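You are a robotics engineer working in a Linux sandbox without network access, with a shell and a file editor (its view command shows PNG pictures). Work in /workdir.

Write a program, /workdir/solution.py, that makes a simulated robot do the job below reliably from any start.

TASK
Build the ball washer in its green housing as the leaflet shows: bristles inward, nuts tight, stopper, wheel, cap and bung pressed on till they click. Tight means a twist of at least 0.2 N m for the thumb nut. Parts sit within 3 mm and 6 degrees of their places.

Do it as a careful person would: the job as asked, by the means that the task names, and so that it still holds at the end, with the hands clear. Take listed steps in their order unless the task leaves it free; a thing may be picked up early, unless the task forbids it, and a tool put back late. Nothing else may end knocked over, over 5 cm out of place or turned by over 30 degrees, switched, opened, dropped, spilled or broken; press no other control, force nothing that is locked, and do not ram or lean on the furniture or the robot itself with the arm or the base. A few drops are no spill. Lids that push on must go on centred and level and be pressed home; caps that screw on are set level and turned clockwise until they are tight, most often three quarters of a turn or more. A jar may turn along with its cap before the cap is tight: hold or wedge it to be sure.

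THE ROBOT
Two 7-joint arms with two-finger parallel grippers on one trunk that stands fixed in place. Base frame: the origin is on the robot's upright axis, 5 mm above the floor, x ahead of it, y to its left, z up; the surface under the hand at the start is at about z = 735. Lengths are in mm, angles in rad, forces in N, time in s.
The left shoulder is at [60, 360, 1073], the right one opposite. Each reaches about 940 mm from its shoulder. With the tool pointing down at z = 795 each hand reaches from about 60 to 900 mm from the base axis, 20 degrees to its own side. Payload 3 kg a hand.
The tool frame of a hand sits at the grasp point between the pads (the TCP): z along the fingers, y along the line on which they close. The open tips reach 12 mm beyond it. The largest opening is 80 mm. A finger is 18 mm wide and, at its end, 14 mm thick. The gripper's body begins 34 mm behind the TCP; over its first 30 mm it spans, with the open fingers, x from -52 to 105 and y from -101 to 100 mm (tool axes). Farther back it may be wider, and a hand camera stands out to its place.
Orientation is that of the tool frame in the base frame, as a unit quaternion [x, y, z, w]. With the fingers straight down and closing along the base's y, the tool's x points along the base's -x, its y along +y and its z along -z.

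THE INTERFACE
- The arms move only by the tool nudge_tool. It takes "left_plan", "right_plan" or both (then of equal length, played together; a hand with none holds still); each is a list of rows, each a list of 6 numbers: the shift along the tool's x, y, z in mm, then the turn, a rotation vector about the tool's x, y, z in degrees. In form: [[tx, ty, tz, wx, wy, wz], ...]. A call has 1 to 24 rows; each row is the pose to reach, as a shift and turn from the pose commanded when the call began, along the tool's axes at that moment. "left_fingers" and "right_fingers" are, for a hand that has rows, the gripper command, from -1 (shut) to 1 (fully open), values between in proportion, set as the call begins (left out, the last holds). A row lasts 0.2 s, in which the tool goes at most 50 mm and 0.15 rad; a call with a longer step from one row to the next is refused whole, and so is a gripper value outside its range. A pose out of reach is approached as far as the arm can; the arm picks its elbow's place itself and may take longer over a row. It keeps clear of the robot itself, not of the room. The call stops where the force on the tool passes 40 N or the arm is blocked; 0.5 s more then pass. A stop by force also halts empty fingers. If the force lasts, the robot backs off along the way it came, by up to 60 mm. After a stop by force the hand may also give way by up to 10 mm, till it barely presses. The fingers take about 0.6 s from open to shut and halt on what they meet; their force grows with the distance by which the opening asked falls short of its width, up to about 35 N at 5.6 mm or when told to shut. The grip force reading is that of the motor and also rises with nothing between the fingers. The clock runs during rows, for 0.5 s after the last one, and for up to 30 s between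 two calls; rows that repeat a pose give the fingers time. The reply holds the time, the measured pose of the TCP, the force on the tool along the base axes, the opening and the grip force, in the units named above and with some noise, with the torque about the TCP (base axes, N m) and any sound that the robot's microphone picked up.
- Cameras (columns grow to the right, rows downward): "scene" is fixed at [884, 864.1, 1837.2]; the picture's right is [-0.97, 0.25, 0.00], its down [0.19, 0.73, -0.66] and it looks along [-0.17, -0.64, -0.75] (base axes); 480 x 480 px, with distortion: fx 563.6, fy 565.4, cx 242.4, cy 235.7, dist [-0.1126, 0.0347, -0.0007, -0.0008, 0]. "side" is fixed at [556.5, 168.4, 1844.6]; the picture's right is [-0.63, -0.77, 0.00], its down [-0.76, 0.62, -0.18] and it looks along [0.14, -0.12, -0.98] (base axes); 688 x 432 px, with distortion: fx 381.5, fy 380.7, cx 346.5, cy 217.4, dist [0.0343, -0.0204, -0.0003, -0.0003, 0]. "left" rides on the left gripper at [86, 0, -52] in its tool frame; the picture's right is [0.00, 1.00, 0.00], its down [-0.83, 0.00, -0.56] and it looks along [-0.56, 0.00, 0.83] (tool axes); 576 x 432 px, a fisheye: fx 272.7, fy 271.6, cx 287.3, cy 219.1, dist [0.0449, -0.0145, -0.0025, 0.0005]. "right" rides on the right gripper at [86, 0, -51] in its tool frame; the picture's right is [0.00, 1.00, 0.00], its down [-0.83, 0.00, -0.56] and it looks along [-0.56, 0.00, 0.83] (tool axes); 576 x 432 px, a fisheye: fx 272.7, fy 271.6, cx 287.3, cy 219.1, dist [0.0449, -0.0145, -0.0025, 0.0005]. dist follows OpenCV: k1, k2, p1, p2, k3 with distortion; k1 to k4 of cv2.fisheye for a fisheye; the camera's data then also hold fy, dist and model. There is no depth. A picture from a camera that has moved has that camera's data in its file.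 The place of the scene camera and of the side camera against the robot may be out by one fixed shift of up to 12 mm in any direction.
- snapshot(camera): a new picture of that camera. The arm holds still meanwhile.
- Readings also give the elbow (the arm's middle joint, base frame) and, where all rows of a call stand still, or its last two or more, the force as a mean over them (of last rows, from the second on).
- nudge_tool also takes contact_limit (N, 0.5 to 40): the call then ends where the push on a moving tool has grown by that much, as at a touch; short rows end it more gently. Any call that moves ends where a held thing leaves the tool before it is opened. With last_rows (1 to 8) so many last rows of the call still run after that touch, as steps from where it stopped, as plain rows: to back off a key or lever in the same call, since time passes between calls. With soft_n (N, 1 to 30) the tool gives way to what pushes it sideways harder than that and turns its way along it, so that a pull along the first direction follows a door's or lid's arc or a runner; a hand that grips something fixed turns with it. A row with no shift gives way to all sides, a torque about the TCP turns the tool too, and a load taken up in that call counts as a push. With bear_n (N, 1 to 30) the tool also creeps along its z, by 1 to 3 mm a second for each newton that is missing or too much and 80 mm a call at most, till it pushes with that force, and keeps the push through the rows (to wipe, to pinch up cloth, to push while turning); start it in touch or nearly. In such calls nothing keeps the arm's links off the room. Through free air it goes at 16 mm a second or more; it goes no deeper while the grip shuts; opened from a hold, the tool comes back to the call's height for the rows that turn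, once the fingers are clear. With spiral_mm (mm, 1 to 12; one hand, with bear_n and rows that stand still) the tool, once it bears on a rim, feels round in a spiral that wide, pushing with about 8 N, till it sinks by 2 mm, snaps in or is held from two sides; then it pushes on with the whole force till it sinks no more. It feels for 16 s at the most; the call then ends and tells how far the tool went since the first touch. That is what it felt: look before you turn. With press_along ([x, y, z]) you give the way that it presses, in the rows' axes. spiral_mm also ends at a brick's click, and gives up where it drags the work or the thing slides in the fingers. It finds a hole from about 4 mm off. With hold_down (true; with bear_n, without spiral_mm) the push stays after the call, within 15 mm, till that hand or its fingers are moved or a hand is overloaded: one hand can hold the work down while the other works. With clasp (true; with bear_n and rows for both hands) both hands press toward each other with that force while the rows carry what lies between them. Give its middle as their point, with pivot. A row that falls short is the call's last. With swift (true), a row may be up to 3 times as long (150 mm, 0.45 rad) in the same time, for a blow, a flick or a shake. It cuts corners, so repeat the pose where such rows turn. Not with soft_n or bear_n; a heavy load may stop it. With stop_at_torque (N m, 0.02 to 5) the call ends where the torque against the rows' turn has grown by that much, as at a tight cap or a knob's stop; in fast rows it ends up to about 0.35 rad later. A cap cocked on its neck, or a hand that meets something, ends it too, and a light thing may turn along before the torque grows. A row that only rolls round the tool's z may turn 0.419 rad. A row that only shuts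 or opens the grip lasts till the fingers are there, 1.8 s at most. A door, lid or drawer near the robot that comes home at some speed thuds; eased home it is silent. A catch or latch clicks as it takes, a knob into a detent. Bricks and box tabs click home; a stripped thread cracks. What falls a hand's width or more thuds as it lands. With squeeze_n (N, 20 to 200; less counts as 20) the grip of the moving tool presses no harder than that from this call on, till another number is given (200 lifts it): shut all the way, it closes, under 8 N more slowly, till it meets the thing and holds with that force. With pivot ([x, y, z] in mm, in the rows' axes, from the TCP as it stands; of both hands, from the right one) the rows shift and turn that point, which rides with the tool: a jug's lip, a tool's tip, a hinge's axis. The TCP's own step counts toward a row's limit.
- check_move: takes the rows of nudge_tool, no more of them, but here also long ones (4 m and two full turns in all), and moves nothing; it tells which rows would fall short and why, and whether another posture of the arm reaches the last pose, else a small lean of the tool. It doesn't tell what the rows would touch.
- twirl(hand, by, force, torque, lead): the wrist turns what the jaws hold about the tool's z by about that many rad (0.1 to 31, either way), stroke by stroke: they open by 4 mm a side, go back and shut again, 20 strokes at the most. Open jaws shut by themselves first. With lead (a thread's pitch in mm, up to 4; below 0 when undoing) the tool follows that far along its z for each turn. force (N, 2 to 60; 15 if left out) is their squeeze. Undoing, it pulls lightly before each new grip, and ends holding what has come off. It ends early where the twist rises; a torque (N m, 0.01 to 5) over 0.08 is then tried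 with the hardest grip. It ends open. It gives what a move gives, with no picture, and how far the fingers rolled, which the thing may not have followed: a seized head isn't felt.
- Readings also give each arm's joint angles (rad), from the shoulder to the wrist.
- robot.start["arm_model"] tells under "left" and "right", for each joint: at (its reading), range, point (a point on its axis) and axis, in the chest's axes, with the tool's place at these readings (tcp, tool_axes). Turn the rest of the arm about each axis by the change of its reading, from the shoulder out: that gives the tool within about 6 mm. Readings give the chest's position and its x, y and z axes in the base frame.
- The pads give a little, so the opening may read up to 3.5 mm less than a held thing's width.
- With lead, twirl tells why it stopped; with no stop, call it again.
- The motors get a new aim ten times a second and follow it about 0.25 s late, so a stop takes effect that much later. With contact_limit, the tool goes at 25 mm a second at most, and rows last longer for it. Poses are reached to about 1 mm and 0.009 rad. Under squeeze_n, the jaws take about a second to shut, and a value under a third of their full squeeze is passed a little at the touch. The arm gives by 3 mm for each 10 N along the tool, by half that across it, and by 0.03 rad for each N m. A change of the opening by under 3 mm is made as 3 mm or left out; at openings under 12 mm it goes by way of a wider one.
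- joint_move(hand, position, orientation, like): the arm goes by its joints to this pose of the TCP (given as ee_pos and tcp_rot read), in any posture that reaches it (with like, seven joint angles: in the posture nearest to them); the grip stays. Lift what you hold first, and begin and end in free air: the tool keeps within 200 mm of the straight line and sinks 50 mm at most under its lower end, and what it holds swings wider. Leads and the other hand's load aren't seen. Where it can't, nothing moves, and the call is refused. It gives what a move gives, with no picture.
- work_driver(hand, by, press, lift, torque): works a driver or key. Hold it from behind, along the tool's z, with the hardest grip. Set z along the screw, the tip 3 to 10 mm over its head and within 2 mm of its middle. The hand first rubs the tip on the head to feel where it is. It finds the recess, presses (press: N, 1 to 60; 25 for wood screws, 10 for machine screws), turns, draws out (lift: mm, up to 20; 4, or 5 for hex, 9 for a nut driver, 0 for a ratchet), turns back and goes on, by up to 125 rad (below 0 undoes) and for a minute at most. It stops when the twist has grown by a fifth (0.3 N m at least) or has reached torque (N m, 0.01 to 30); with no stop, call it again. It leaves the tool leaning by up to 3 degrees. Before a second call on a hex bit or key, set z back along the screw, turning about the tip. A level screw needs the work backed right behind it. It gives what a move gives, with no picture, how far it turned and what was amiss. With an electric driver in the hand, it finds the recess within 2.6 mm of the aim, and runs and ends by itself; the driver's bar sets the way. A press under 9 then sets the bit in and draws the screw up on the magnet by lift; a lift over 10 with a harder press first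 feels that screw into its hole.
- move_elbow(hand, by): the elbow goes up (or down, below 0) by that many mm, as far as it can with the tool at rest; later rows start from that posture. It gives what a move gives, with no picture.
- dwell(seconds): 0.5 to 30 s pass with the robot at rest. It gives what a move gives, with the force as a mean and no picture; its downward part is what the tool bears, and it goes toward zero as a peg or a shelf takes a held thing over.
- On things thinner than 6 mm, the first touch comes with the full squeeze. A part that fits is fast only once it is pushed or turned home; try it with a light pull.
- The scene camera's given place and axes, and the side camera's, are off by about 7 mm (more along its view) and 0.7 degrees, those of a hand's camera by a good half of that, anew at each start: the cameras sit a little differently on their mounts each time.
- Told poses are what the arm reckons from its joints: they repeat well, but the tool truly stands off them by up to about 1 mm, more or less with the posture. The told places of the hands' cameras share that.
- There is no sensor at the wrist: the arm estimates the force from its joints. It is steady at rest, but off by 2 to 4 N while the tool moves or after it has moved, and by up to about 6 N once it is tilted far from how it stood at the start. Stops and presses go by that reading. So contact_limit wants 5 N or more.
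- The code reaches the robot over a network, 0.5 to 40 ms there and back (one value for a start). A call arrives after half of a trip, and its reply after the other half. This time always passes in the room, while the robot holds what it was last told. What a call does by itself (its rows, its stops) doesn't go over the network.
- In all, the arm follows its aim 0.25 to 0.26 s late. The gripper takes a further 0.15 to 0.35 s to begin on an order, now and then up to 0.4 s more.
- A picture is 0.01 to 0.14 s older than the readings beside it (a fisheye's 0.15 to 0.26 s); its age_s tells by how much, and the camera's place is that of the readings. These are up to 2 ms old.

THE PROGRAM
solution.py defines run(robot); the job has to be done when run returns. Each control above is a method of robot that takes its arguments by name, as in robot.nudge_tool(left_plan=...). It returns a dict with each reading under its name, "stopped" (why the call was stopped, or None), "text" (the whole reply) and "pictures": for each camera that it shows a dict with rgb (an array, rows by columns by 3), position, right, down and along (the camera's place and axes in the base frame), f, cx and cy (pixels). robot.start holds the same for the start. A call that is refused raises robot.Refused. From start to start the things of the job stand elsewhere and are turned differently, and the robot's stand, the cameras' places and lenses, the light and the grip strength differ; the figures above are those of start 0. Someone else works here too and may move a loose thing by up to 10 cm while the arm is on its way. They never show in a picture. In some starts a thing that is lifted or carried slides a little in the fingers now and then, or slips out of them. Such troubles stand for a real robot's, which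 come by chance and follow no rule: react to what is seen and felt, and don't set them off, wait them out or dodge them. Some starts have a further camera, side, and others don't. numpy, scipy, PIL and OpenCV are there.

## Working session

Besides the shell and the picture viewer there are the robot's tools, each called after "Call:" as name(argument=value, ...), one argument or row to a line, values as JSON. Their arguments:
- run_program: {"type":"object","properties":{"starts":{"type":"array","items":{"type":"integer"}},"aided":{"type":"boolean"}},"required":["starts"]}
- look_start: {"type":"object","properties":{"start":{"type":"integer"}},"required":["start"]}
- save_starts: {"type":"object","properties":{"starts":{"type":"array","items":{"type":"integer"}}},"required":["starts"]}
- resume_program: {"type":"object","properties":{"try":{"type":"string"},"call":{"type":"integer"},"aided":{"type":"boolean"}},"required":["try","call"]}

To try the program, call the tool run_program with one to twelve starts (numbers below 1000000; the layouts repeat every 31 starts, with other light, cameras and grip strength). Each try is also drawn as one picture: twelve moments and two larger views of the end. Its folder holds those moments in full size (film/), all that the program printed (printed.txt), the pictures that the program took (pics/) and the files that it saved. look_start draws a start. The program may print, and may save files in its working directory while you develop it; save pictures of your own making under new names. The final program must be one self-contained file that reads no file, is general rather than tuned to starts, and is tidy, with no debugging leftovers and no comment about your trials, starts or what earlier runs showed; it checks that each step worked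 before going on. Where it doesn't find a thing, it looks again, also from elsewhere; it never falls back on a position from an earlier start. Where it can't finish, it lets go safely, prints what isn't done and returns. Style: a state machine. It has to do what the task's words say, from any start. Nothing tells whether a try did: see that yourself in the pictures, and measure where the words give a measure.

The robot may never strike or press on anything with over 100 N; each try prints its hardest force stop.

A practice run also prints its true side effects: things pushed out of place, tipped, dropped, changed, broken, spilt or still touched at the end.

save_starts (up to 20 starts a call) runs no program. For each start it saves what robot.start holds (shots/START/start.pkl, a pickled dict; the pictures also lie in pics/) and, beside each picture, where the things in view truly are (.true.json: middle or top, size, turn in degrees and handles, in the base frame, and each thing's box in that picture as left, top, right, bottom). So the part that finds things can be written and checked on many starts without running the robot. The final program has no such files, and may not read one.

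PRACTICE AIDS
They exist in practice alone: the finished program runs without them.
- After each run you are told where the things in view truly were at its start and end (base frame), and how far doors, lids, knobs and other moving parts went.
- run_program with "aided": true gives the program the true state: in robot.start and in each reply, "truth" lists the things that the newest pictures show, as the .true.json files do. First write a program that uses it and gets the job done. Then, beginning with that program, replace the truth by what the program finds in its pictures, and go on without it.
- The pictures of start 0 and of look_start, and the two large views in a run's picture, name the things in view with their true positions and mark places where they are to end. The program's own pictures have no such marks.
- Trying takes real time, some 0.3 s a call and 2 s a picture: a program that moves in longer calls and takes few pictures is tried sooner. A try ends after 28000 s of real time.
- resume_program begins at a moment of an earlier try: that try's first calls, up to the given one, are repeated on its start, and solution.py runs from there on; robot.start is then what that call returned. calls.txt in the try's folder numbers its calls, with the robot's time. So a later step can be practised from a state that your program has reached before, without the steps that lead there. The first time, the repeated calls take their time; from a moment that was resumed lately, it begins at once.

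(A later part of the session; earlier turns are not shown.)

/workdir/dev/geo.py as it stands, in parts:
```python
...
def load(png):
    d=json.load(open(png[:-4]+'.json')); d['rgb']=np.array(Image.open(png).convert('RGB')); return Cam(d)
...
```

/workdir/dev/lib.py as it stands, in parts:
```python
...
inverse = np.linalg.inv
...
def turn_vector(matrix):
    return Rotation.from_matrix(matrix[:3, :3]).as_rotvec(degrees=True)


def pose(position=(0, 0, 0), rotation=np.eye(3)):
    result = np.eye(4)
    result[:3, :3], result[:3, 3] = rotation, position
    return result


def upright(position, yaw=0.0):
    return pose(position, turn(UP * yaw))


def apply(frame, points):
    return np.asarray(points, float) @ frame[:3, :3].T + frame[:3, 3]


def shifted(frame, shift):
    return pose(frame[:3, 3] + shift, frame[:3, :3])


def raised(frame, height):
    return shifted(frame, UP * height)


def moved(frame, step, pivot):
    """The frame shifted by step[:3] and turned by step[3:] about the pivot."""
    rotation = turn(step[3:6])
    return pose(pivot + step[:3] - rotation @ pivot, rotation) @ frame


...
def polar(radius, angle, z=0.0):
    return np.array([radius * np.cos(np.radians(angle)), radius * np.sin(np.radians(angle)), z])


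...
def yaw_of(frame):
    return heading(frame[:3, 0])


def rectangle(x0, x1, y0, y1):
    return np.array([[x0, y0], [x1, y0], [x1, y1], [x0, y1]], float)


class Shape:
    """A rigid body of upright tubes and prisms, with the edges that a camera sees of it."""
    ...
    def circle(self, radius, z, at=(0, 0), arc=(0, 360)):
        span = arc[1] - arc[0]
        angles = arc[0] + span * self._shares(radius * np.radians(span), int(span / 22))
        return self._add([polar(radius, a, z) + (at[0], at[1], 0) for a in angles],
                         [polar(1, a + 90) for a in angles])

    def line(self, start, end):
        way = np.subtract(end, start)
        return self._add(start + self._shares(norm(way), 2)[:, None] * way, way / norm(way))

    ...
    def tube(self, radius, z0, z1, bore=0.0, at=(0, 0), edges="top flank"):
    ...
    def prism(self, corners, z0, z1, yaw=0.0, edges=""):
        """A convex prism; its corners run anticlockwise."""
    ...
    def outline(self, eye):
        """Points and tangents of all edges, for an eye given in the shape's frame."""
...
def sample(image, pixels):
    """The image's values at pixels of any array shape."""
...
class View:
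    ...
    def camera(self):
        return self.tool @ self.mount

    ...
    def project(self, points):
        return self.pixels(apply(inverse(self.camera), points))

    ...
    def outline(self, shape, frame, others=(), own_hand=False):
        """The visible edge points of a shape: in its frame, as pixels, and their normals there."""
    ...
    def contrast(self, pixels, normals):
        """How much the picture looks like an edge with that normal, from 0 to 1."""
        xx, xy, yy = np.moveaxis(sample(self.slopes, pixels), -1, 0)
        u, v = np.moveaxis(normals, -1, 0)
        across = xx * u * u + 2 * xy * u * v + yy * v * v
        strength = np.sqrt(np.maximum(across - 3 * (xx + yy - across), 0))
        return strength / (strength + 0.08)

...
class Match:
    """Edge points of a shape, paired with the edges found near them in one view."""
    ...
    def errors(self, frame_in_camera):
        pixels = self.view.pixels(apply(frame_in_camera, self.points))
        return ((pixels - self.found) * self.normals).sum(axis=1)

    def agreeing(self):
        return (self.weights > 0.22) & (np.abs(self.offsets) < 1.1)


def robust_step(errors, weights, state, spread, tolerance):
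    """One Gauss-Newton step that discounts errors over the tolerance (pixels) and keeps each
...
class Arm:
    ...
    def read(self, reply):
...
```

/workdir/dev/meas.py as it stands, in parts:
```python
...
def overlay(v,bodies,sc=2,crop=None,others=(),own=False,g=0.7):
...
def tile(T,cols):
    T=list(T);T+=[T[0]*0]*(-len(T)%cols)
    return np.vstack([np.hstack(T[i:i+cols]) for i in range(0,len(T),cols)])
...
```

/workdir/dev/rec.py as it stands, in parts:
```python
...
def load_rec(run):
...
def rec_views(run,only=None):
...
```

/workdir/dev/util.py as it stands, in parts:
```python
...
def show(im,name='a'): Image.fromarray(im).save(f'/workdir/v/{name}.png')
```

View /workdir/v/a.png

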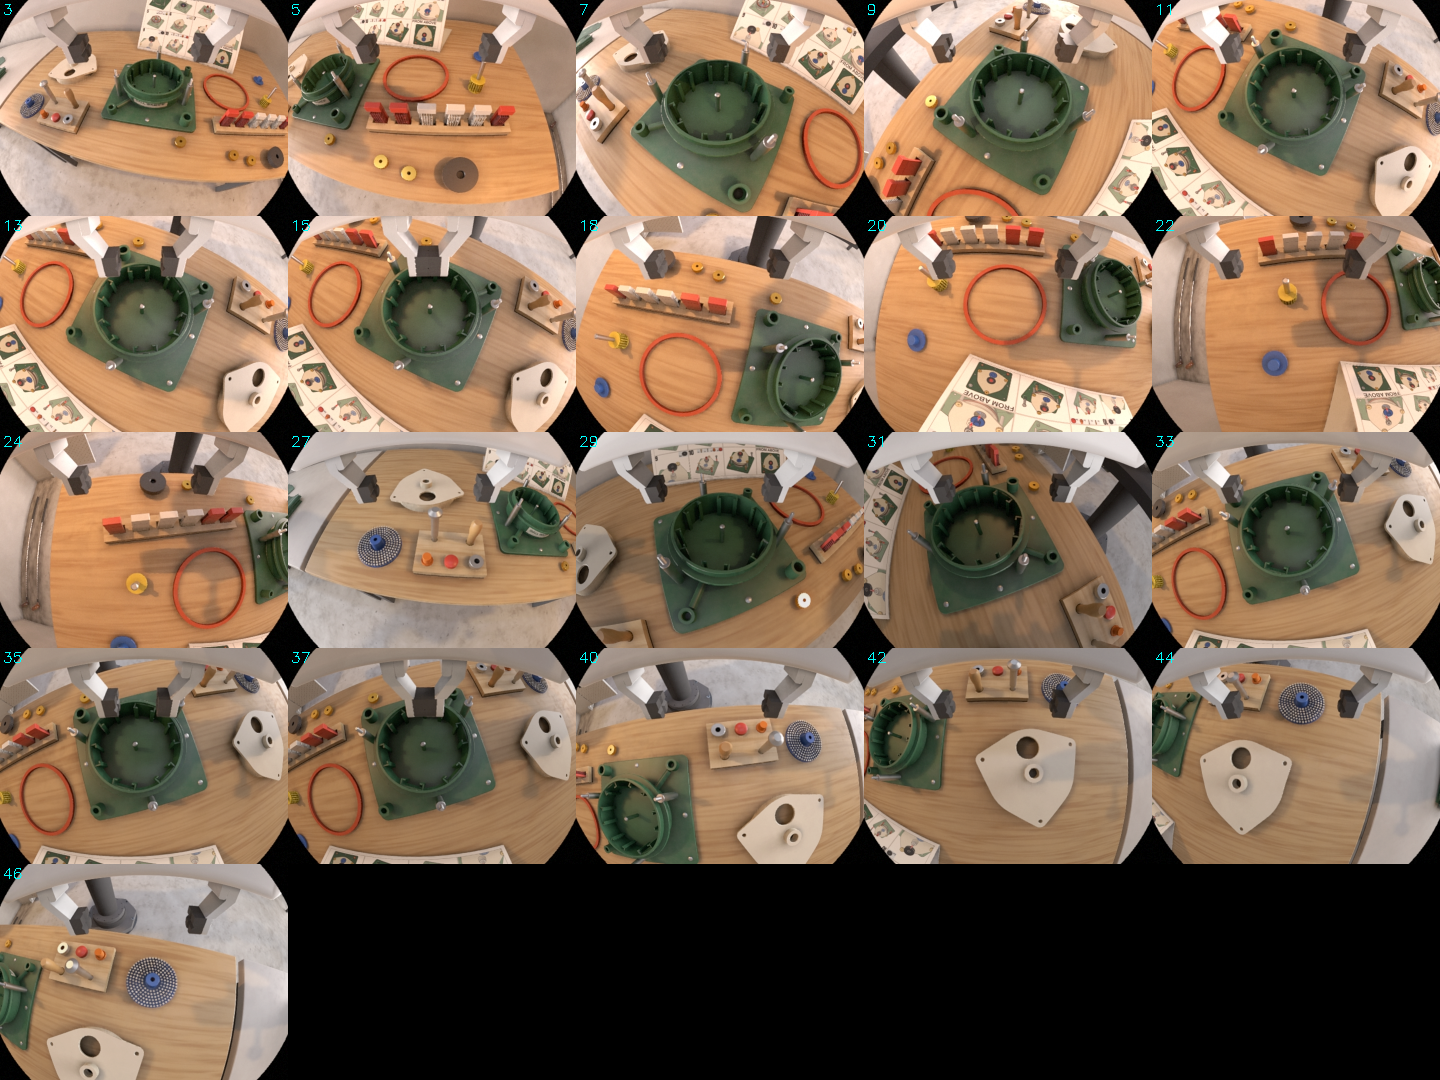

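Call:
run_program(
  starts=[4,7,8,12,16,18,21,23],
  aided=true,
)

```text
start 4: the program ran to its end; ended at 74 s after 48 calls; force stops 0; side effects: none; picture: runs/008_start4/film.png
truly, at the start (base frame, mm): floor brush middle [763.0, 268.0, 753.0], turned -89.0 degrees; stiff brush middle [630.0, -326.0, 776.0], turned -102.0 degrees; soft brush middle [611.0, -418.0, 776.0], turned -102.0 degrees; stiff brush middle [620.0, -372.0, 776.0], turned -102.0 degrees; soft brush middle [602.0, -464.0, 776.0], turned -102.0 degrees; stiff brush middle [583.0, -556.0, 776.0], turned -102.0 degrees; soft brush middle [592.0, -510.0, 776.0], turned -102.0 degrees; rotor brush middle [687.0, -579.0, 783.0], turned -105.0 degrees; seal ring middle [771.0, -416.0, 744.0], turned -107.0 degrees; washer cover middle [926.0, 130.0, 761.0], turned -105.0 degrees; bearing bush middle [653.0, 65.0, 758.0], turned -94.0 degrees; towel post middle [709.0, 143.0, 794.0], turned -94.0 degrees; groove brush middle [704.0, 68.0, 783.0], turned -94.0 degrees; thumb nut middle [599.0, -202.0, 746.0], turned -86.0 degrees; thumb nut middle [582.0, -266.0, 746.0], turned -80.0 degrees; thumb nut middle [513.0, -392.0, 746.0], turned -79.0 degrees
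truly, at the end (base frame, mm): floor brush middle [763.0, 268.0, 753.0], turned -89.0 degrees; stiff brush middle [630.0, -326.0, 776.0], turned -102.0 degrees; soft brush middle [611.0, -418.0, 776.0], turned -102.0 degrees; stiff brush middle [620.0, -372.0, 776.0], turned -102.0 degrees; soft brush middle [602.0, -464.0, 776.0], turned -102.0 degrees; stiff brush middle [583.0, -556.0, 776.0], turned -102.0 degrees; soft brush middle [592.0, -510.0, 776.0], turned -102.0 degrees; rotor brush middle [687.0, -579.0, 783.0], turned -105.0 degrees; seal ring middle [771.0, -416.0, 744.0], turned -107.0 degrees; washer cover middle [926.0, 130.0, 761.0], turned -105.0 degrees; bearing bush middle [653.0, 65.0, 758.0], turned -94.0 degrees; towel post middle [709.0, 143.0, 794.0], turned -94.0 degrees; groove brush middle [704.0, 68.0, 783.0], turned -94.0 degrees; thumb nut middle [599.0, -202.0, 746.0], turned -86.0 degrees; thumb nut middle [582.0, -266.0, 746.0], turned -80.0 degrees; thumb nut middle [513.0, -392.0, 746.0], turned -79.0 degrees
cpu 1 calls 49

start 7: the program ran to its end; ended at 67 s after 48 calls; force stops 0; side effects: none; picture: runs/008_start7/film.png
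truly, at the start (base frame, mm): floor brush middle [522.0, 547.0, 755.0], turned -88.0 degrees; stiff brush middle [685.0, -32.0, 778.0], turned -76.0 degrees; soft brush middle [708.0, -123.0, 778.0], turned -76.0 degrees; stiff brush middle [696.0, -78.0, 778.0], turned -76.0 degrees; soft brush middle [719.0, -169.0, 778.0], turned -76.0 degrees; stiff brush middle [742.0, -260.0, 778.0], turned -76.0 degrees; soft brush middle [730.0, -215.0, 778.0], turned -76.0 degrees; rotor brush middle [808.0, -194.0, 785.0], turned -103.0 degrees; seal ring middle [861.0, -35.0, 745.0], turned -67.0 degrees; washer cover middle [831.0, 496.0, 762.0], turned -117.0 degrees; bearing bush middle [523.0, 311.0, 760.0], turned -76.0 degrees; towel post middle [552.0, 402.0, 796.0], turned -76.0 degrees; groove brush middle [570.0, 329.0, 785.0], turned -76.0 degrees; thumb nut middle [604.0, -18.0, 748.0], turned -103.0 degrees; thumb nut middle [594.0, -72.0, 748.0], turned -98.0 degrees; thumb nut middle [634.0, -192.0, 748.0], turned -50.0 degrees
truly, at the end (base frame, mm): floor brush middle [522.0, 547.0, 755.0], turned -88.0 degrees; stiff brush middle [685.0, -32.0, 778.0], turned -76.0 degrees; soft brush middle [708.0, -123.0, 778.0], turned -76.0 degrees; stiff brush middle [696.0, -78.0, 778.0], turned -76.0 degrees; soft brush middle [719.0, -169.0, 778.0], turned -76.0 degrees; stiff brush middle [742.0, -260.0, 778.0], turned -76.0 degrees; soft brush middle [730.0, -215.0, 778.0], turned -76.0 degrees; rotor brush middle [808.0, -194.0, 785.0], turned -103.0 degrees; seal ring middle [861.0, -35.0, 745.0], turned -67.0 degrees; washer cover middle [831.0, 496.0, 762.0], turned -117.0 degrees; bearing bush middle [523.0, 311.0, 760.0], turned -76.0 degrees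; towel post middle [552.0, 402.0, 796.0], turned -76.0 degrees; groove brush middle [570.0, 329.0, 785.0], turned -76.0 degrees; thumb nut middle [604.0, -18.0, 748.0], turned -103.0 degrees; thumb nut middle [594.0, -72.0, 748.0], turned -98.0 degrees; thumb nut middle [634.0, -192.0, 748.0], turned -50.0 degrees
cpu 1 calls 49

start 8: the program ran to its end; ended at 67 s after 48 calls; force stops 0; side effects: none; picture: runs/008_start8/film.png
truly, at the start (base frame, mm): floor brush middle [564.0, 573.0, 756.0], turned -96.0 degrees; stiff brush middle [702.0, -66.0, 779.0], turned -87.0 degrees; soft brush middle [707.0, -160.0, 779.0], turned -87.0 degrees; stiff brush middle [704.0, -113.0, 779.0], turned -87.0 degrees; soft brush middle [710.0, -207.0, 779.0], turned -87.0 degrees; stiff brush middle [715.0, -301.0, 779.0], turned -87.0 degrees; soft brush middle [712.0, -254.0, 779.0], turned -87.0 degrees; rotor brush middle [795.0, -208.0, 786.0], turned -105.0 degrees; seal ring middle [839.0, -50.0, 747.0], turned -81.0 degrees; washer cover middle [765.0, 480.0, 764.0], turned -82.0 degrees; bearing bush middle [584.0, 315.0, 761.0], turned -74.0 degrees; towel post middle [609.0, 407.0, 797.0], turned -74.0 degrees; groove brush middle [630.0, 335.0, 786.0], turned -74.0 degrees; thumb nut middle [578.0, 88.0, 749.0], turned -59.0 degrees; thumb nut middle [593.0, 15.0, 749.0], turned -67.0 degrees; thumb nut middle [674.0, -8.0, 749.0], turned -100.0 degrees
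truly, at the end (base frame, mm): floor brush middle [564.0, 573.0, 756.0], turned -96.0 degrees; stiff brush middle [702.0, -66.0, 779.0], turned -87.0 degrees; soft brush middle [707.0, -160.0, 779.0], turned -87.0 degrees; stiff brush middle [704.0, -113.0, 779.0], turned -87.0 degrees; soft brush middle [710.0, -207.0, 779.0], turned -87.0 degrees; stiff brush middle [715.0, -301.0, 779.0], turned -87.0 degrees; soft brush middle [712.0, -254.0, 779.0], turned -87.0 degrees; rotor brush middle [795.0, -208.0, 786.0], turned -105.0 degrees; seal ring middle [839.0, -50.0, 747.0], turned -81.0 degrees; washer cover middle [765.0, 480.0, 764.0], turned -82.0 degrees; bearing bush middle [584.0, 315.0, 761.0], turned -74.0 degrees; towel post middle [609.0, 407.0, 797.0], turned -74.0 degrees; groove brush middle [630.0, 335.0, 786.0], turned -74.0 degrees; thumb nut middle [578.0, 88.0, 749.0], turned -59.0 degrees; thumb nut middle [593.0, 15.0, 749.0], turned -67.0 degrees; thumb nut middle [674.0, -8.0, 749.0], turned -100.0 degrees
cpu 1 calls 49

start 12: the program ran to its end; ended at 69 s after 48 calls; force stops 0; side effects: none; picture: runs/008_start12/film.png
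truly, at the start (base frame, mm): floor brush middle [688.0, 345.0, 763.0], turned -88.0 degrees; stiff brush middle [621.0, -287.0, 786.0], turned -101.0 degrees; soft brush middle [604.0, -379.0, 786.0], turned -101.0 degrees; stiff brush middle [612.0, -333.0, 786.0], turned -101.0 degrees; soft brush middle [595.0, -426.0, 786.0], turned -101.0 degrees; stiff brush middle [577.0, -518.0, 786.0], turned -101.0 degrees; soft brush middle [586.0, -472.0, 786.0], turned -101.0 degrees; rotor brush middle [658.0, -555.0, 793.0], turned -106.0 degrees; seal ring middle [765.0, -364.0, 754.0], turned -116.0 degrees; washer cover middle [919.0, 143.0, 771.0], turned -104.0 degrees; bearing bush middle [607.0, 122.0, 768.0], turned -110.0 degrees; towel post middle [682.0, 183.0, 804.0], turned -110.0 degrees; groove brush middle [656.0, 112.0, 793.0], turned -110.0 degrees; thumb nut middle [557.0, -227.0, 756.0], turned -92.0 degrees; thumb nut middle [533.0, -283.0, 756.0], turned -113.0 degrees; thumb nut middle [542.0, -419.0, 756.0], turned -93.0 degrees
truly, at the end (base frame, mm): floor brush middle [688.0, 345.0, 763.0], turned -88.0 degrees; stiff brush middle [621.0, -287.0, 786.0], turned -101.0 degrees; soft brush middle [604.0, -379.0, 786.0], turned -101.0 degrees; stiff brush middle [612.0, -333.0, 786.0], turned -101.0 degrees; soft brush middle [595.0, -426.0, 786.0], turned -101.0 degrees; stiff brush middle [577.0, -518.0, 786.0], turned -101.0 degrees; soft brush middle [586.0, -472.0, 786.0], turned -101.0 degrees; rotor brush middle [658.0, -555.0, 793.0], turned -106.0 degrees; seal ring middle [765.0, -364.0, 754.0], turned -116.0 degrees; washer cover middle [919.0, 143.0, 771.0], turned -104.0 degrees; bearing bush middle [607.0, 122.0, 768.0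], turned -110.0 degrees; towel post middle [682.0, 183.0, 804.0], turned -110.0 degrees; groove brush middle [656.0, 112.0, 793.0], turned -110.0 degrees; thumb nut middle [557.0, -227.0, 756.0], turned -92.0 degrees; thumb nut middle [533.0, -283.0, 756.0], turned -113.0 degrees; thumb nut middle [542.0, -419.0, 756.0], turned -93.0 degrees
cpu 1 calls 49

start 16: the program ran to its end; ended at 71 s after 48 calls; force stops 0; side effects: none; picture: runs/008_start16/film.png
truly, at the start (base frame, mm): floor brush middle [738.0, 456.0, 745.0], turned -100.0 degrees; stiff brush middle [672.0, -108.0, 768.0], turned -103.0 degrees; soft brush middle [652.0, -200.0, 768.0], turned -103.0 degrees; stiff brush middle [662.0, -154.0, 768.0], turned -103.0 degrees; soft brush middle [642.0, -246.0, 768.0], turned -103.0 degrees; stiff brush middle [621.0, -337.0, 768.0], turned -103.0 degrees; soft brush middle [632.0, -291.0, 768.0], turned -103.0 degrees; rotor brush middle [704.0, -391.0, 775.0], turned -93.0 degrees; seal ring middle [825.0, -221.0, 735.0], turned -95.0 degrees; washer cover middle [929.0, 355.0, 752.0], turned -106.0 degrees; bearing bush middle [695.0, 255.0, 750.0], turned -100.0 degrees; towel post middle [759.0, 327.0, 786.0], turned -100.0 degrees; groove brush middle [745.0, 253.0, 775.0], turned -100.0 degrees; thumb nut middle [630.0, -42.0, 738.0], turned -74.0 degrees; thumb nut middle [596.0, -145.0, 738.0], turned -104.0 degrees; thumb nut middle [543.0, -175.0, 738.0], turned -103.0 degrees
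truly, at the end (base frame, mm): floor brush middle [738.0, 456.0, 745.0], turned -100.0 degrees; stiff brush middle [672.0, -108.0, 768.0], turned -103.0 degrees; soft brush middle [652.0, -200.0, 768.0], turned -103.0 degrees; stiff brush middle [662.0, -154.0, 768.0], turned -103.0 degrees; soft brush middle [642.0, -246.0, 768.0], turned -103.0 degrees; stiff brush middle [621.0, -337.0, 768.0], turned -103.0 degrees; soft brush middle [632.0, -291.0, 768.0], turned -103.0 degrees; rotor brush middle [704.0, -391.0, 775.0], turned -93.0 degrees; seal ring middle [825.0, -221.0, 735.0], turned -95.0 degrees; washer cover middle [929.0, 355.0, 752.0], turned -106.0 degrees; bearing bush middle [695.0, 255.0, 750.0], turned -100.0 degrees; towel post middle [759.0, 327.0, 786.0], turned -100.0 degrees; groove brush middle [745.0, 253.0, 775.0], turned -100.0 degrees; thumb nut middle [630.0, -42.0, 738.0], turned -74.0 degrees; thumb nut middle [596.0, -145.0, 738.0], turned -104.0 degrees; thumb nut middle [543.0, -175.0, 738.0], turned -103.0 degrees
cpu 1 calls 49

start 18: the program ran to its end; ended at 67 s after 48 calls; force stops 0; side effects: none; picture: runs/008_start18/film.png
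truly, at the start (base frame, mm): floor brush middle [575.0, 479.0, 760.0], turned -89.0 degrees; stiff brush middle [667.0, -130.0, 783.0], turned -89.0 degrees; soft brush middle [669.0, -224.0, 783.0], turned -89.0 degrees; stiff brush middle [668.0, -177.0, 783.0], turned -89.0 degrees; soft brush middle [671.0, -271.0, 783.0], turned -89.0 degrees; stiff brush middle [673.0, -365.0, 783.0], turned -89.0 degrees; soft brush middle [672.0, -318.0, 783.0], turned -89.0 degrees; rotor brush middle [771.0, -347.0, 790.0], turned -72.0 degrees; seal ring middle [812.0, -146.0, 751.0], turned -92.0 degrees; washer cover middle [775.0, 346.0, 768.0], turned -82.0 degrees; bearing bush middle [542.0, 264.0, 765.0], turned -85.0 degrees; towel post middle [585.0, 351.0, 801.0], turned -85.0 degrees; groove brush middle [591.0, 276.0, 790.0], turned -85.0 degrees; thumb nut middle [592.0, -86.0, 753.0], turned -68.0 degrees; thumb nut middle [555.0, -153.0, 753.0], turned -71.0 degrees; thumb nut middle [580.0, -261.0, 753.0], turned -67.0 degrees
truly, at the end (base frame, mm): floor brush middle [575.0, 479.0, 760.0], turned -89.0 degrees; stiff brush middle [667.0, -130.0, 783.0], turned -89.0 degrees; soft brush middle [669.0, -224.0, 783.0], turned -89.0 degrees; stiff brush middle [668.0, -177.0, 783.0], turned -89.0 degrees; soft brush middle [671.0, -271.0, 783.0], turned -89.0 degrees; stiff brush middle [673.0, -365.0, 783.0], turned -89.0 degrees; soft brush middle [672.0, -318.0, 783.0], turned -89.0 degrees; rotor brush middle [771.0, -347.0, 790.0], turned -72.0 degrees; seal ring middle [812.0, -146.0, 751.0], turned -92.0 degrees; washer cover middle [775.0, 346.0, 768.0], turned -82.0 degrees; bearing bush middle [542.0, 264.0, 765.0], turned -85.0 degrees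; towel post middle [585.0, 351.0, 801.0], turned -85.0 degrees; groove brush middle [591.0, 276.0, 790.0], turned -85.0 degrees; thumb nut middle [592.0, -86.0, 753.0], turned -68.0 degrees; thumb nut middle [555.0, -153.0, 753.0], turned -71.0 degrees; thumb nut middle [580.0, -261.0, 753.0], turned -67.0 degrees
cpu 1 calls 49

start 21: the program ran to its end; ended at 70 s after 48 calls; force stops 0; side effects: none; picture: runs/008_start21/film.png
truly, at the start (base frame, mm): floor brush middle [720.0, 398.0, 753.0], turned -69.0 degrees; stiff brush middle [644.0, -199.0, 776.0], turned -92.0 degrees; soft brush middle [640.0, -293.0, 776.0], turned -92.0 degrees; stiff brush middle [642.0, -246.0, 776.0], turned -92.0 degrees; soft brush middle [639.0, -340.0, 776.0], turned -92.0 degrees; stiff brush middle [635.0, -434.0, 776.0], turned -92.0 degrees; soft brush middle [637.0, -387.0, 776.0], turned -92.0 degrees; rotor brush middle [723.0, -445.0, 783.0], turned -90.0 degrees; seal ring middle [783.0, -298.0, 743.0], turned -98.0 degrees; washer cover middle [933.0, 208.0, 760.0], turned -112.0 degrees; bearing bush middle [633.0, 144.0, 758.0], turned -98.0 degrees; towel post middle [694.0, 218.0, 794.0], turned -98.0 degrees; groove brush middle [684.0, 144.0, 783.0], turned -98.0 degrees; thumb nut middle [586.0, -178.0, 746.0], turned -92.0 degrees; thumb nut middle [580.0, -264.0, 746.0], turned -107.0 degrees; thumb nut middle [573.0, -314.0, 746.0], turned -103.0 degrees
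truly, at the end (base frame, mm): floor brush middle [720.0, 398.0, 753.0], turned -69.0 degrees; stiff brush middle [644.0, -199.0, 776.0], turned -92.0 degrees; soft brush middle [640.0, -293.0, 776.0], turned -92.0 degrees; stiff brush middle [642.0, -246.0, 776.0], turned -92.0 degrees; soft brush middle [639.0, -340.0, 776.0], turned -92.0 degrees; stiff brush middle [635.0, -434.0, 776.0], turned -92.0 degrees; soft brush middle [637.0, -387.0, 776.0], turned -92.0 degrees; rotor brush middle [723.0, -445.0, 783.0], turned -90.0 degrees; seal ring middle [783.0, -298.0, 743.0], turned -98.0 degrees; washer cover middle [933.0, 208.0, 760.0], turned -112.0 degrees; bearing bush middle [633.0, 144.0, 758.0], turned -98.0 degrees; towel post middle [694.0, 218.0, 794.0], turned -98.0 degrees; groove brush middle [684.0, 144.0, 783.0], turned -98.0 degrees; thumb nut middle [586.0, -178.0, 746.0], turned -92.0 degrees; thumb nut middle [580.0, -264.0, 746.0], turned -107.0 degrees; thumb nut middle [573.0, -314.0, 746.0], turned -103.0 degrees
cpu 1 calls 49

start 23: the program ran to its end; ended at 71 s after 48 calls; force stops 0; side effects: none; picture: runs/008_start23/film.png
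truly, at the start (base frame, mm): floor brush middle [739.0, 323.0, 750.0], turned -113.0 degrees; stiff brush middle [623.0, -305.0, 773.0], turned -99.0 degrees; soft brush middle [609.0, -398.0, 773.0], turned -99.0 degrees; stiff brush middle [616.0, -352.0, 773.0], turned -99.0 degrees; soft brush middle [601.0, -444.0, 773.0], turned -99.0 degrees; stiff brush middle [586.0, -537.0, 773.0], turned -99.0 degrees; soft brush middle [594.0, -491.0, 773.0], turned -99.0 degrees; rotor brush middle [677.0, -474.0, 780.0], turned -105.0 degrees; seal ring middle [766.0, -342.0, 741.0], turned -99.0 degrees; washer cover middle [910.0, 182.0, 758.0], turned -104.0 degrees; bearing bush middle [631.0, 125.0, 755.0], turned -108.0 degrees; towel post middle [704.0, 188.0, 791.0], turned -108.0 degrees; groove brush middle [681.0, 116.0, 780.0], turned -108.0 degrees; thumb nut middle [576.0, -241.0, 743.0], turned -110.0 degrees; thumb nut middle [531.0, -295.0, 743.0], turned -95.0 degrees; thumb nut middle [530.0, -356.0, 743.0], turned -96.0 degrees
truly, at the end (base frame, mm): floor brush middle [739.0, 323.0, 750.0], turned -113.0 degrees; stiff brush middle [623.0, -305.0, 773.0], turned -99.0 degrees; soft brush middle [609.0, -398.0, 773.0], turned -99.0 degrees; stiff brush middle [616.0, -352.0, 773.0], turned -99.0 degrees; soft brush middle [601.0, -444.0, 773.0], turned -99.0 degrees; stiff brush middle [586.0, -537.0, 773.0], turned -99.0 degrees; soft brush middle [594.0, -491.0, 773.0], turned -99.0 degrees; rotor brush middle [677.0, -474.0, 780.0], turned -105.0 degrees; seal ring middle [766.0, -342.0, 741.0], turned -99.0 degrees; washer cover middle [910.0, 182.0, 758.0], turned -104.0 degrees; bearing bush middle [631.0, 125.0, 755.0], turned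 -108.0 degrees; towel post middle [704.0, 188.0, 791.0], turned -108.0 degrees; groove brush middle [681.0, 116.0, 780.0], turned -108.0 degrees; thumb nut middle [576.0, -241.0, 743.0], turned -110.0 degrees; thumb nut middle [531.0, -295.0, 743.0], turned -95.0 degrees; thumb nut middle [530.0, -356.0, 743.0], turned -96.0 degrees
cpu 1 calls 49
```

```bash
cd /workdir/dev && cat > m_all.py <<'E'
from rec import *
import sys
def housing(x0,x1,y0,y1,t,ro,ri,zw,zo,rf,zf,sr,sa,sp,zs,st,zt,**k):
    s=Shape(3.0)
    s.prism(rectangle(x0,x1,y0,y1),0,t)
    for z in (0,t):
        for x in (x0,x1): s.line((x,-106,z),(x,106,z))
        for y in (y0,y1): s.line((-106,y,z),(106,y,z))
    s.tube(ro,t,min(zw,zo),ri,edges='').circle(ri,zw).circle(ro,zo).tube(rf,zf-4,zf,ro,edges='').circle(rf,zf)
    for a in (0,sa,-sa):
        s.tube(sp,t,zs,at=polar(sr,a)).tube(st,zs,zt,at=polar(sr,a),edges='flank')
    for n in 'abc':
        s.tube(k[n+'r'],t,k[n+'z'],k[n+'b'],at=(k[n+'x'],k[n+'y']))
    s.tube(k['pr'],t,k['pz'],edges='flank')
    return s
par=dict(x0=-125,x1=119,y0=-121.5,y1=121.5,t=8,ro=78,ri=74,zw=65,zo=64.6,rf=88,zf=50.8,sr=99.1,sa=115,sp=7,zs=80,st=3,zt=98,
 ax=92,ay=-100,ar=10.4,ab=5.5,az=38.5, bx=-102,by=-92,br=13.5,bb=8.5,bz=35, cx=-102,cy=92,cr=11.4,cb=6.5,cz=29,pr=3.9,pz=57)
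def finger(a,b,c,d,e,f,g,h,i,**k):
    s=Shape(1.0)
    s.line((a,-4.5,8.8),(a,8,8.8)).line((b,-5.7,-7.5),(b,-5.7,7.5)).line((2,c,8.8),(9,c,8.8)).line((1,d,-8.8),(8.5,d,-8.8))
    s.line((e,-3,8.8),(e,8,8.8)).line((f,-6,9),(g,-22,10.4)).line((h,-8,-9),(i,-21,-10.4))
    return s
fpar=dict(a=9.8,b=9.5,c=10,d=-5.6,e=14,f=15.8,g=25,h=10.3,i=17.5)
def green(v):
    x,y=np.meshgrid(np.arange(520,1000,4.),np.arange(-400,400,4.))
    c=sample(v.rgb,v.project(np.dstack([x,y,0*x+760])))
    m=((c[...,1]>c[...,0]*1.02)&(c[...,1]>c[...,2]*1.02)).astype(np.uint8)
    n,lab,st,cen=cv2.connectedComponentsWithStats(cv2.morphologyEx(m,cv2.MORPH_CLOSE,np.ones((5,5))))
    k=1+np.argmax(st[1:,4]); return np.array([520+4*cen[k,0],-400+4*cen[k,1],740])
def scores(v,shape,frame,shifts):
    pts,px,nm=v.outline(shape,frame);k=len(pts)//100+1
    return v.contrast(v.project(apply(frame,pts[::k])[None]+shifts[:,None]),nm[::k]).mean(1)
def lattice(r,s): a=np.arange(-r,r+.1,s);return np.array([(x,y,0) for x in a for y in a])
def refine(sights,spread,reaches,state=None):
    state=np.zeros(len(spread)) if state is None else state
    for reach in reaches:
        M=[Match(v,s,f,reach,(),own) for v,s,f,own in sights(state)]
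        err=lambda x:np.concatenate([m.errors(inverse(v.camera)@f) for m,(v,s,f,own) in zip(M,sights(x))])
        state=robust_step(err,np.concatenate([m.weights for m in M]),state,spread,max(.7,reach/3))
    sights(state);return state,M
if __name__=='__main__':
  HS=housing(**par);RIM=Shape(6).circle(74,65).circle(78,64.6);out={}
  for run in sorted(glob.glob('/workdir/runs/00[78]_*')):
    V=rec_views(run);c=green(V[0]);L=load_rec(run);z=[t for t in L[0][2]['truth'] if t['name']=='thumb nut'][0]['foot_top_z'][0]
    for h,idx in(('right',(2,3,4,1,7,8)),('left',(12,13,14,11,17))):
        W=[V[i] for i in idx];v=W[2];c[2]=z
        S=lattice(45,1.5);p=c+S[np.argmax(scores(v,RIM,upright(c),S))]
        pts,_,_=v.outline(HS,upright(p))
        yaw=max(np.arange(-24,24,1.5),key=lambda y:scores(v,HS,upright(p,y),lattice(1.5,1.5)).max())
        f0=upright(p,yaw);m0=v.mount;t0=[w.tool for w in W]
        x,M=refine(lambda x:[(v,HS,moved(f0,x,p),False)],[9,9,9,1,1,5],[8,6,4,3]);f0=moved(f0,x,p)
        FS=finger(**fpar)
        def fs(x):
            for w in W: w.mount=moved(m0,x,m0[:3,3])
            return [(w,FS,w.tool@pose((0,sd*w.width/2,0),np.array([[0,0,1],[sd,0,0],[0,1,0]])),True) for w in W[:3] for sd in(1,-1)]
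        cam=v.camera;S=np.array([(a,b,c_,0,0,0) for a in np.arange(-7,7.1,1) for b in np.arange(-7,7.1,.7) for c_ in np.arange(-7,7.1,1)])
        tot=sum(w.contrast(w.project(apply(f,o[0][::3])[None]-(S[:,:3]@w.tool[:3,:3].T)[:,None]),o[2][::3]).mean(1) for w,s,f,_ in fs(np.zeros(6)) for o in [w.outline(s,f,(),True)])
        xm,M=refine(fs,[6,6,6,.4,.4,.4],[3,3,2],S[np.argmax(tot)]);f0=v.camera@inverse(cam)@f0;f0=upright(f0[:3,3],yaw_of(f0))
        def hs(x):
            for i,w in enumerate(W): w.mount=moved(m0,x[6:12],m0[:3,3]);w.tool=moved(t0[i],x[12+6*i:18+6*i],t0[i][:3,3])
            return [(w,HS,moved(f0,x[:6],p),False) for w in W]
        x,M=refine(hs,[9,9,9,.01,.01,5,6,6,6,.8,.8,.8]+[.1,.1,.1,.015,.015,.015]*len(W),[6,5,4,3,2,2],np.r_[np.zeros(6),xm,np.zeros(6*len(W))])
        f=moved(f0,x[:6],p);print(run[-8:],h,f[:3,3].round(1),z,round(yaw_of(f),2),xm.round(1),x[6:12].round(1),[round(float(m.agreeing().mean()),2) for m in M])
        out[run,h]=(f,v.mount,idx,[w.tool for w in W],z)
  pickle.dump(out,open('cal_all.pkl','wb'))
E
time python m_all.py
```

```text
7_start0 right [770.7 -41.8 736.6] 735.0 -5.94 [ 6.2  1.3 -4.7 -0.  -0.2 -0. ] [ 9.6  0.3 -7.9  0.2  0.1  0.6] [0.47, 0.8, 0.76, 0.55, 0.74, 0.77]
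7_start0 left [771.5 -41.9 734.7] 735.0 -5.82 [-0.2  2.2 -0.4 -0.2 -0.   0.1] [-0.7  1.8  2.3 -0.2 -0.1  0.1] [0.82, 0.82, 0.82, 0.74, 0.76]
_start30 right [791.4 -26.1 736.8] 737.0 -6.09 [ 0.6 -3.1  3.7 -0.   0.2  0. ] [ 0.3 -1.4  4.5  0.3  0.3  0.4] [0.72, 0.8, 0.73, 0.69, 0.74, 0.76]
_start30 left [791.3 -25.2 738.1] 737.0 -6.16 [ 2.4 -5.2 -4.4  0.1 -0.4  0. ] [ 1.4 -4.9 -4.1  0.  -0.1  0.2] [0.75, 0.75, 0.73, 0.72, 0.73]
_start12 right [ 750.8 -105.1  751.7] 749.0 -11.11 [ 1.   1.   0.5  0.3 -0.  -0.2] [ 0.7  0.4  1.1  0.1 -0.2 -0.6] [0.82, 0.85, 0.77, 0.73, 0.82, 0.81]
_start12 left [ 750.5 -106.9  749.2] 749.0 -11.33 [ 1.1 -1.   5.7 -0.2 -0.   0.1] [ 1.1 -1.1  6.6 -0.4 -0.2  0.1] [0.77, 0.85, 0.8, 0.76, 0.73]
_start16 right [803.8  56.4 730.9] 731.0 -14.04 [ 0.2  0.1 -2.7 -0.1 -0.1  0. ] [-0.2  0.5 -1.  -0.1 -0.3  0. ] [0.79, 0.85, 0.8, 0.71, 0.76, 0.79]
_start16 left [803.3  56.4 732.1] 731.0 -14.13 [ 4.8  2.7 -4.1 -0.2  0.1  0.1] [ 4.5  1.5 -3.6 -0.3 -0.2 -0.2] [0.83, 0.82, 0.82, 0.74, 0.76]
_start18 right [738.9  89.1 747.5] 746.0 3.64 [ 1.1 -0.9 -3.3  0.2 -0.2 -0.1] [ 1.1 -1.  -2.5  0.1 -0.1 -0.4] [0.75, 0.82, 0.78, 0.76, 0.79, 0.81]
_start18 left [738.3  89.8 747.4] 746.0 3.66 [ 3.9 -5.  -3.8  0.   0.2  0.1] [ 2.7 -4.8 -3.6  0.   0.5  0.3] [0.78, 0.74, 0.75, 0.73, 0.77]
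_start21 right [764.4 -43.4 739.8] 739.0 -7.72 [ 6.9 -0.1 -3.4  0.3  0.  -0.2] [ 6.1  0.5 -2.6  0.4  0.1 -0.2] [0.76, 0.83, 0.74, 0.71, 0.78, 0.82]
_start21 left [763.7 -43.3 740.7] 739.0 -7.65 [-5.   2.6  1.5 -0.3 -0.2  0.2] [-5.   1.9  1.4 -0.4 -0.3  0.2] [0.79, 0.82, 0.78, 0.79, 0.78]
_start23 right [761.2 -95.4 737.8] 736.0 -11.59 [-0.2 -0.5 -0.3 -0.1  0.2  0.1] [-0.4  0.1 -0.5  0.   0.1 -0. ] [0.82, 0.83, 0.75, 0.74, 0.78, 0.82]
_start23 left [762.7 -94.8 736. ] 736.0 -11.56 [ 3.3 -3.5 -0.9  0.1  0.2  0. ] [ 2.4 -4.1  2.4 -0.1 -0.  -0.4] [0.81, 0.81, 0.79, 0.75, 0.77]
8_start4 right [ 777.2 -147.2  741.4] 739.0 -14.65 [ 3.9 -7.3 -2.7  0.2 -0.1 -0.1] [ 3.2 -6.6 -2.2  0.1 -0.1 -0.1] [0.75, 0.81, 0.77, 0.68, 0.74, 0.79]
8_start4 left [ 777.1 -147.9  739.7] 739.0 -14.63 [-1.4  2.4  1.3 -0.3 -0.1  0.3] [-2.   1.2  2.5 -0.6  0.2 -0. ] [0.76, 0.78, 0.8, 0.74, 0.75]
8_start7 right [737.1 178.4 739.1] 741.0 10.73 [ 0.5 -1.7  6.7 -0.1  0.   0.1] [-0.6 -1.6 10.5 -0.1 -0.4 -0.1] [0.79, 0.78, 0.74, 0.72, 0.79, 0.8]
8_start7 left [736.9 178.3 743.2] 741.0 10.62 [-2.8 -5.5  2.9  0.3  0.6 -0.1] [-2.7 -6.   1.7  0.3  0.5 -0.1] [0.8, 0.81, 0.8, 0.73, 0.78]
8_start8 right [746.9 170.3 741.6] 742.0 8.26 [ 1.2 -0.3 -0.7  0.1 -0.2 -0.1] [ 0.2  0.   1.6  0.2 -0.2 -0.1] [0.83, 0.8, 0.77, 0.79, 0.8, 0.8]
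8_start8 left [746.9 170.2 744.5] 742.0 8.23 [ 0.1 -0.6  6.4 -0.2  0.6  0.2] [-0.7 -1.3  7.3  0.3  0.4  0.1] [0.79, 0.79, 0.8, 0.7, 0.81]
real	0m22.122s
user	0m30.475s
sys	0m0.343s
```

```bash
cd /workdir/dev && cat > m_all2.py <<'E'
from m_all import *
C=pickle.load(open('cal_all.pkl','rb'))
keys=[k for k in par if k not in('zt','pz')];fk=list(fpar)
D=[]
for run in sorted({r for r,h in C}):
    V=rec_views(run)
    for h in('right','left'):
        f,m,idx,tools,z=C[run,h];W=[V[i] for i in idx]+[V[idx[2]+1],V[idx[2]+2]]
        for w in W: w.rgb=w.raw=None
        d=f[2,3]-z;f=raised(f,-d);m=shifted(m,(0,0,d))
        D.append(dict(name=run[-8:]+h,W=W,f=f,m=m,t=[w.tool for w in W],x=np.zeros(12+6*len(idx)),n=len(idx),m0=W[0].mount))
for it,reach in enumerate((5,4,3,2,2,2)):
    HS=[housing(**par)]+[housing(**{**par,k:par[k]+1e-3}) for k in keys];FS=[finger(**fpar)]+[finger(**{**fpar,k:fpar[k]+1e-3}) for k in fk]
    A=np.eye(len(keys)+len(fk))*1.0;b=np.zeros(len(A))
    for d in D:
        W=d['W'];n=d['n']
        def sights(x):
            m=moved(d['m'],x[6:12],d['m'][:3,3])
            for i,w in enumerate(W):
                w.mount=m
                if i<n:w.tool=moved(d['t'][i],x[12+6*i:18+6*i],d['t'][i][:3,3])
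            return [(w,HS[0],moved(d['f'],x[:6],d['f'][:3,3]),False) for w in W[:n]]+[(w,FS[0],w.tool@pose((0,sd*w.width/2,0),np.array([[0,0,1],[sd,0,0],[0,1,0]])),True) for w in W[:3]+W[n:] for sd in(1,-1)]
        spread=np.array([9,9,.15,.01,.01,5,6,6,6,.8,.8,.8]+[.1,.1,.1,.02,.02,.02]*n)
        x,M=refine(sights,spread,[reach],d['x']);d['x']=x
        M=[];seen=[]
        for v,s,f,o in sights(x): M.append(Match(v,s,f,reach,(),o));seen.append(v.seen)
        err=lambda x:np.concatenate([m.errors(inverse(v.camera)@f) for m,(v,s,f,own) in zip(M,sights(x))])
        e=err(x);J=np.array([(err(x+s)-e)/1e-3 for s in np.eye(len(x))*1e-3]).T;S=sights(x)
        K=[]
        for m,se,(v,s,f,o) in zip(M,seen,S):
            k=np.zeros((len(m.points),len(A)));e0=m.errors(inverse(v.camera)@f)
            for j,s2 in enumerate((FS if o else HS)[1:]):
                if len(s2.edges)!=len(s.edges): continue
                m.points=s2.outline((inverse(f)@v.camera)[:3,3])[0][se];k[:,j+(len(keys) if o else 0)]=(m.errors(inverse(v.camera)@f)-e0)/1e-3
            K.append(k)
        K=np.vstack(K);w=np.concatenate([m.weights for m in M])/(1+(e/max(.9,reach/2.5))**2)**2
        Hxx=(J.T*w)@J+np.diag(1/spread**2);Hxp=(J.T*w)@K;gx=(J.T*w)@e+x/spread**2
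        A+=(K.T*w)@K-Hxp.T@np.linalg.solve(Hxx,Hxp);b+=(K.T*w)@e-Hxp.T@np.linalg.solve(Hxx,gx)
        if it==5: print(d['name'],S[0][2][:3,3].round(1),(W[0].mount-d['m0'])[:3,3].round(1),turn_vector(W[0].mount@inverse(d['m0'])).round(1),x[12:].reshape(-1,6).std(0).round(2),np.round([np.mean([m.agreeing().mean() for m in M[:n]]),np.mean([m.agreeing().mean() for m in M[n:]]),np.median(np.abs(e))],2))
    dp=-np.linalg.solve(A,b)
    for k,v in zip(keys,dp): par[k]+=v
    for k,v in zip(fk,dp[len(keys):]): fpar[k]+=v
print({k:round(float(v),2) for k,v in par.items()},{k:round(float(v),2) for k,v in fpar.items()})
E
time python m_all2.py
```

```text
7_start0right [770.8 -41.8 734.9] [ 8.8  0.2 -6.2] [0.2 0.2 0.6] [0.12 0.1  0.06 0.01 0.02 0.02] [0.79 0.76 0.32]
7_start0left [771.3 -41.7 735.3] [-1.3  2.1  1.2] [-0.1  0.   0.1] [0.04 0.04 0.09 0.01 0.01 0.  ] [0.8  0.76 0.33]
_start30right [791.6 -26.2 736.5] [-0.5 -2.1  4.6] [0.2 0.4 0.4] [0.12 0.09 0.07 0.01 0.02 0.01] [0.74 0.76 0.46]
_start30left [791.4 -25.  737. ] [ 1.1 -5.  -2.7] [ 0.  -0.2  0.1] [0.1  0.07 0.08 0.01 0.01 0.01] [0.74 0.77 0.41]
_start12right [ 751.  -105.1  749.9] [-0.1  0.   2.4] [ 0.1 -0.1 -0.7] [0.12 0.12 0.08 0.02 0.01 0.02] [0.81 0.77 0.38]
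_start12left [ 750.5 -106.8  748.6] [ 0.2 -1.3  7.1] [-0.3 -0.1  0. ] [0.08 0.11 0.07 0.01 0.01 0.01] [0.79 0.78 0.37]
_start16right [803.8  56.3 730.8] [-0.7  0.1 -0.9] [-0.2 -0.2  0. ] [0.08 0.14 0.1  0.02 0.01 0.01] [0.78 0.78 0.35]
_start16left [803.4  56.4 730.8] [ 4.   1.9 -2.1] [-0.2 -0.2 -0.2] [0.05 0.13 0.04 0.01 0.01 0.  ] [0.8  0.78 0.32]
_start18right [739.1  89.1 746.2] [-0.3 -1.6 -2.1] [ 0.   0.1 -0.4] [0.14 0.07 0.08 0.01 0.02 0.01] [0.78 0.77 0.38]
_start18left [738.4  89.8 746.4] [ 2.5 -4.4 -2.5] [0.1 0.4 0.3] [0.07 0.14 0.06 0.01 0.01 0.02] [0.75 0.77 0.39]
_start21right [764.5 -43.4 739. ] [ 5.5  0.  -1.9] [ 0.4  0.2 -0.2] [0.08 0.07 0.08 0.01 0.01 0.01] [0.79 0.75 0.37]
_start21left [763.9 -43.4 738.9] [-6.   2.6  2.9] [-0.3 -0.1  0.2] [0.12 0.12 0.1  0.02 0.02 0.01] [0.8  0.76 0.37]
_start23right [761.5 -95.4 736.1] [-1.1 -0.8  1. ] [-0.1  0.2 -0.1] [0.07 0.13 0.06 0.01 0.01 0.01] [0.8  0.76 0.32]
_start23left [762.4 -94.6 736.9] [ 2.2 -4.4  1.1] [-0.1  0.  -0.4] [0.06 0.08 0.07 0.01 0.01 0.  ] [0.79 0.77 0.36]
8_start4right [ 777.6 -147.3  739.6] [ 2.5 -7.2 -0.9] [ 0.1 -0.  -0.1] [0.09 0.1  0.07 0.01 0.01 0.01] [0.77 0.76 0.4 ]
8_start4left [ 777.  -147.8  739.3] [-2.7  1.7  2.5] [-0.5  0.3 -0. ] [0.05 0.06 0.04 0.01 0.01 0.01] [0.77 0.76 0.35]
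8_start7right [736.8 178.1 740.9] [-0.4 -2.   8.7] [-0.2 -0.4 -0.1] [0.06 0.12 0.06 0.02 0.   0.01] [0.78 0.73 0.4 ]
8_start7left [737.3 178.3 740.8] [-3.7 -5.4  4.1] [ 0.4  0.6 -0.1] [0.09 0.1  0.06 0.01 0.01 0.  ] [0.79 0.77 0.3 ]
8_start8right [746.8 170.1 742.2] [ 0.  -0.3  0.8] [ 0.1 -0.1 -0.1] [0.03 0.08 0.04 0.01 0.   0.01] [0.81 0.75 0.32]
8_start8left [747.2 170.2 742.6] [-1.6 -0.9  8.9] [0.4 0.5 0.1] [0.09 0.05 0.06 0.01 0.01 0.01] [0.79 0.77 0.33]
{'x0': -124.48, 'x1': 118.56, 'y0': -121.43, 'y1': 121.3, 't': 8.24, 'ro': 77.57, 'ri': 73.69, 'zw': 65.77, 'zo': 64.47, 'rf': 87.97, 'zf': 50.64, 'sr': 98.92, 'sa': 115.04, 'sp': 6.8, 'zs': 80.5, 'st': 2.79, 'zt': 98.0, 'ax': 91.85, 'ay': -99.9, 'ar': 10.26, 'ab': 5.42, 'az': 39.13, 'bx': -101.93, 'by': -91.83, 'br': 13.4, 'bb': 8.5, 'bz': 35.03, 'cx': -101.85, 'cy': 92.07, 'cr': 11.32, 'cb': 6.44, 'cz': 29.02, 'pr': 3.85, 'pz': 57.0} {'a': 9.26, 'b': 7.72, 'c': 10.02, 'd': -5.02, 'e': 14.19, 'f': 15.7, 'g': 24.9, 'h': 9.14, 'i': 16.85}
real	0m31.830s
user	0m53.221s
sys	0m0.448s
```

```bash
cd /workdir/dev && python - <<'E'
s=open('m_all.py').read()
a=s.index('def finger(');b=s.index('def green')
s=s[:a]+'''def finger(a,a2,b,b2,c,d,e,e2,f,g,h,i,**k):
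    s=Shape(1.0)
    s.line((a,-4.5,8.8),(a2,8.5,8.8)).line((b,-5.7,-7),(b2,-5.7,7)).line((2,c,8.8),(8,c,8.8)).line((1,d,-8.8),(7,d,-8.8))
    s.line((e,-3,8.8),(e2,8,8.8)).line((f,-6,9),(g,-21.5,10.4)).line((h,-8,-9),(i,-21,-10.4))
    return s
fpar=dict(a=9.6,a2=9,b=8.7,b2=9.5,c=10,d=-5,e=14.2,e2=14.2,f=15.7,g=24.6,h=9.2,i=16.9)
'''+s[b:]
open('m_all.py','w').write(s)
E
cat >> m_all2.py <<'E'
T=[]
for d in D[:3]:
    v=d['W'][2];v.raw=rec_views(sorted({r for r,h in C})[D.index(d)//2],[v.call])[0].raw
    im=overlay(v,[(finger(**fpar),v.tool@pose((0,sd*v.width/2,0),np.array([[0,0,1],[sd,0,0],[0,1,0]]))) for sd in(1,-1)],3,own=True)
    T+= [im[275*3:400*3,x0*3:(x0+140)*3] for x0 in (70,366)]
show(tile(T[:4],4))
E
sed -i 's/(5,4,3,2,2,2)/(5,3,3,2,2,2)/' m_all2.py; python m_all2.py | tail -5
```

```text
8_start7right [736.8 178.1 740.9] [-0.3 -2.   8.7] [-0.2 -0.4 -0.1] [0.06 0.12 0.06 0.02 0.   0.01] [0.78 0.74 0.4 ]
8_start7left [737.3 178.3 740.8] [-3.6 -5.4  4.1] [ 0.4  0.6 -0.1] [0.09 0.1  0.06 0.01 0.01 0.  ] [0.79 0.78 0.3 ]
8_start8right [746.8 170.1 742.2] [ 0.  -0.3  0.9] [ 0.1 -0.1 -0.1] [0.03 0.08 0.04 0.01 0.   0.01] [0.81 0.76 0.32]
8_start8left [747.2 170.2 742.5] [-1.6 -0.9  8.9] [0.4 0.5 0.1] [0.09 0.05 0.06 0.01 0.01 0.01] [0.79 0.78 0.33]
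{'x0': -124.48, 'x1': 118.56, 'y0': -121.43, 'y1': 121.3, 't': 8.24, 'ro': 77.59, 'ri': 73.69, 'zw': 65.77, 'zo': 64.49, 'rf': 87.98, 'zf': 50.63, 'sr': 98.92, 'sa': 115.03, 'sp': 6.81, 'zs': 80.49, 'st': 2.8, 'zt': 98.0, 'ax': 91.85, 'ay': -99.91, 'ar': 10.26, 'ab': 5.42, 'az': 39.13, 'bx': -101.93, 'by': -91.83, 'br': 13.4, 'bb': 8.5, 'bz': 35.03, 'cx': -101.85, 'cy': 92.07, 'cr': 11.32, 'cb': 6.44, 'cz': 29.02, 'pr': 3.85, 'pz': 57.0} {'a': 9.33, 'a2': 9.2, 'b': 7.7, 'b2': 7.72, 'c': 10.03, 'd': -5.0, 'e': 14.24, 'e2': 14.17, 'f': 15.73, 'g': 24.59, 'h': 9.16, 'i': 16.87}
```

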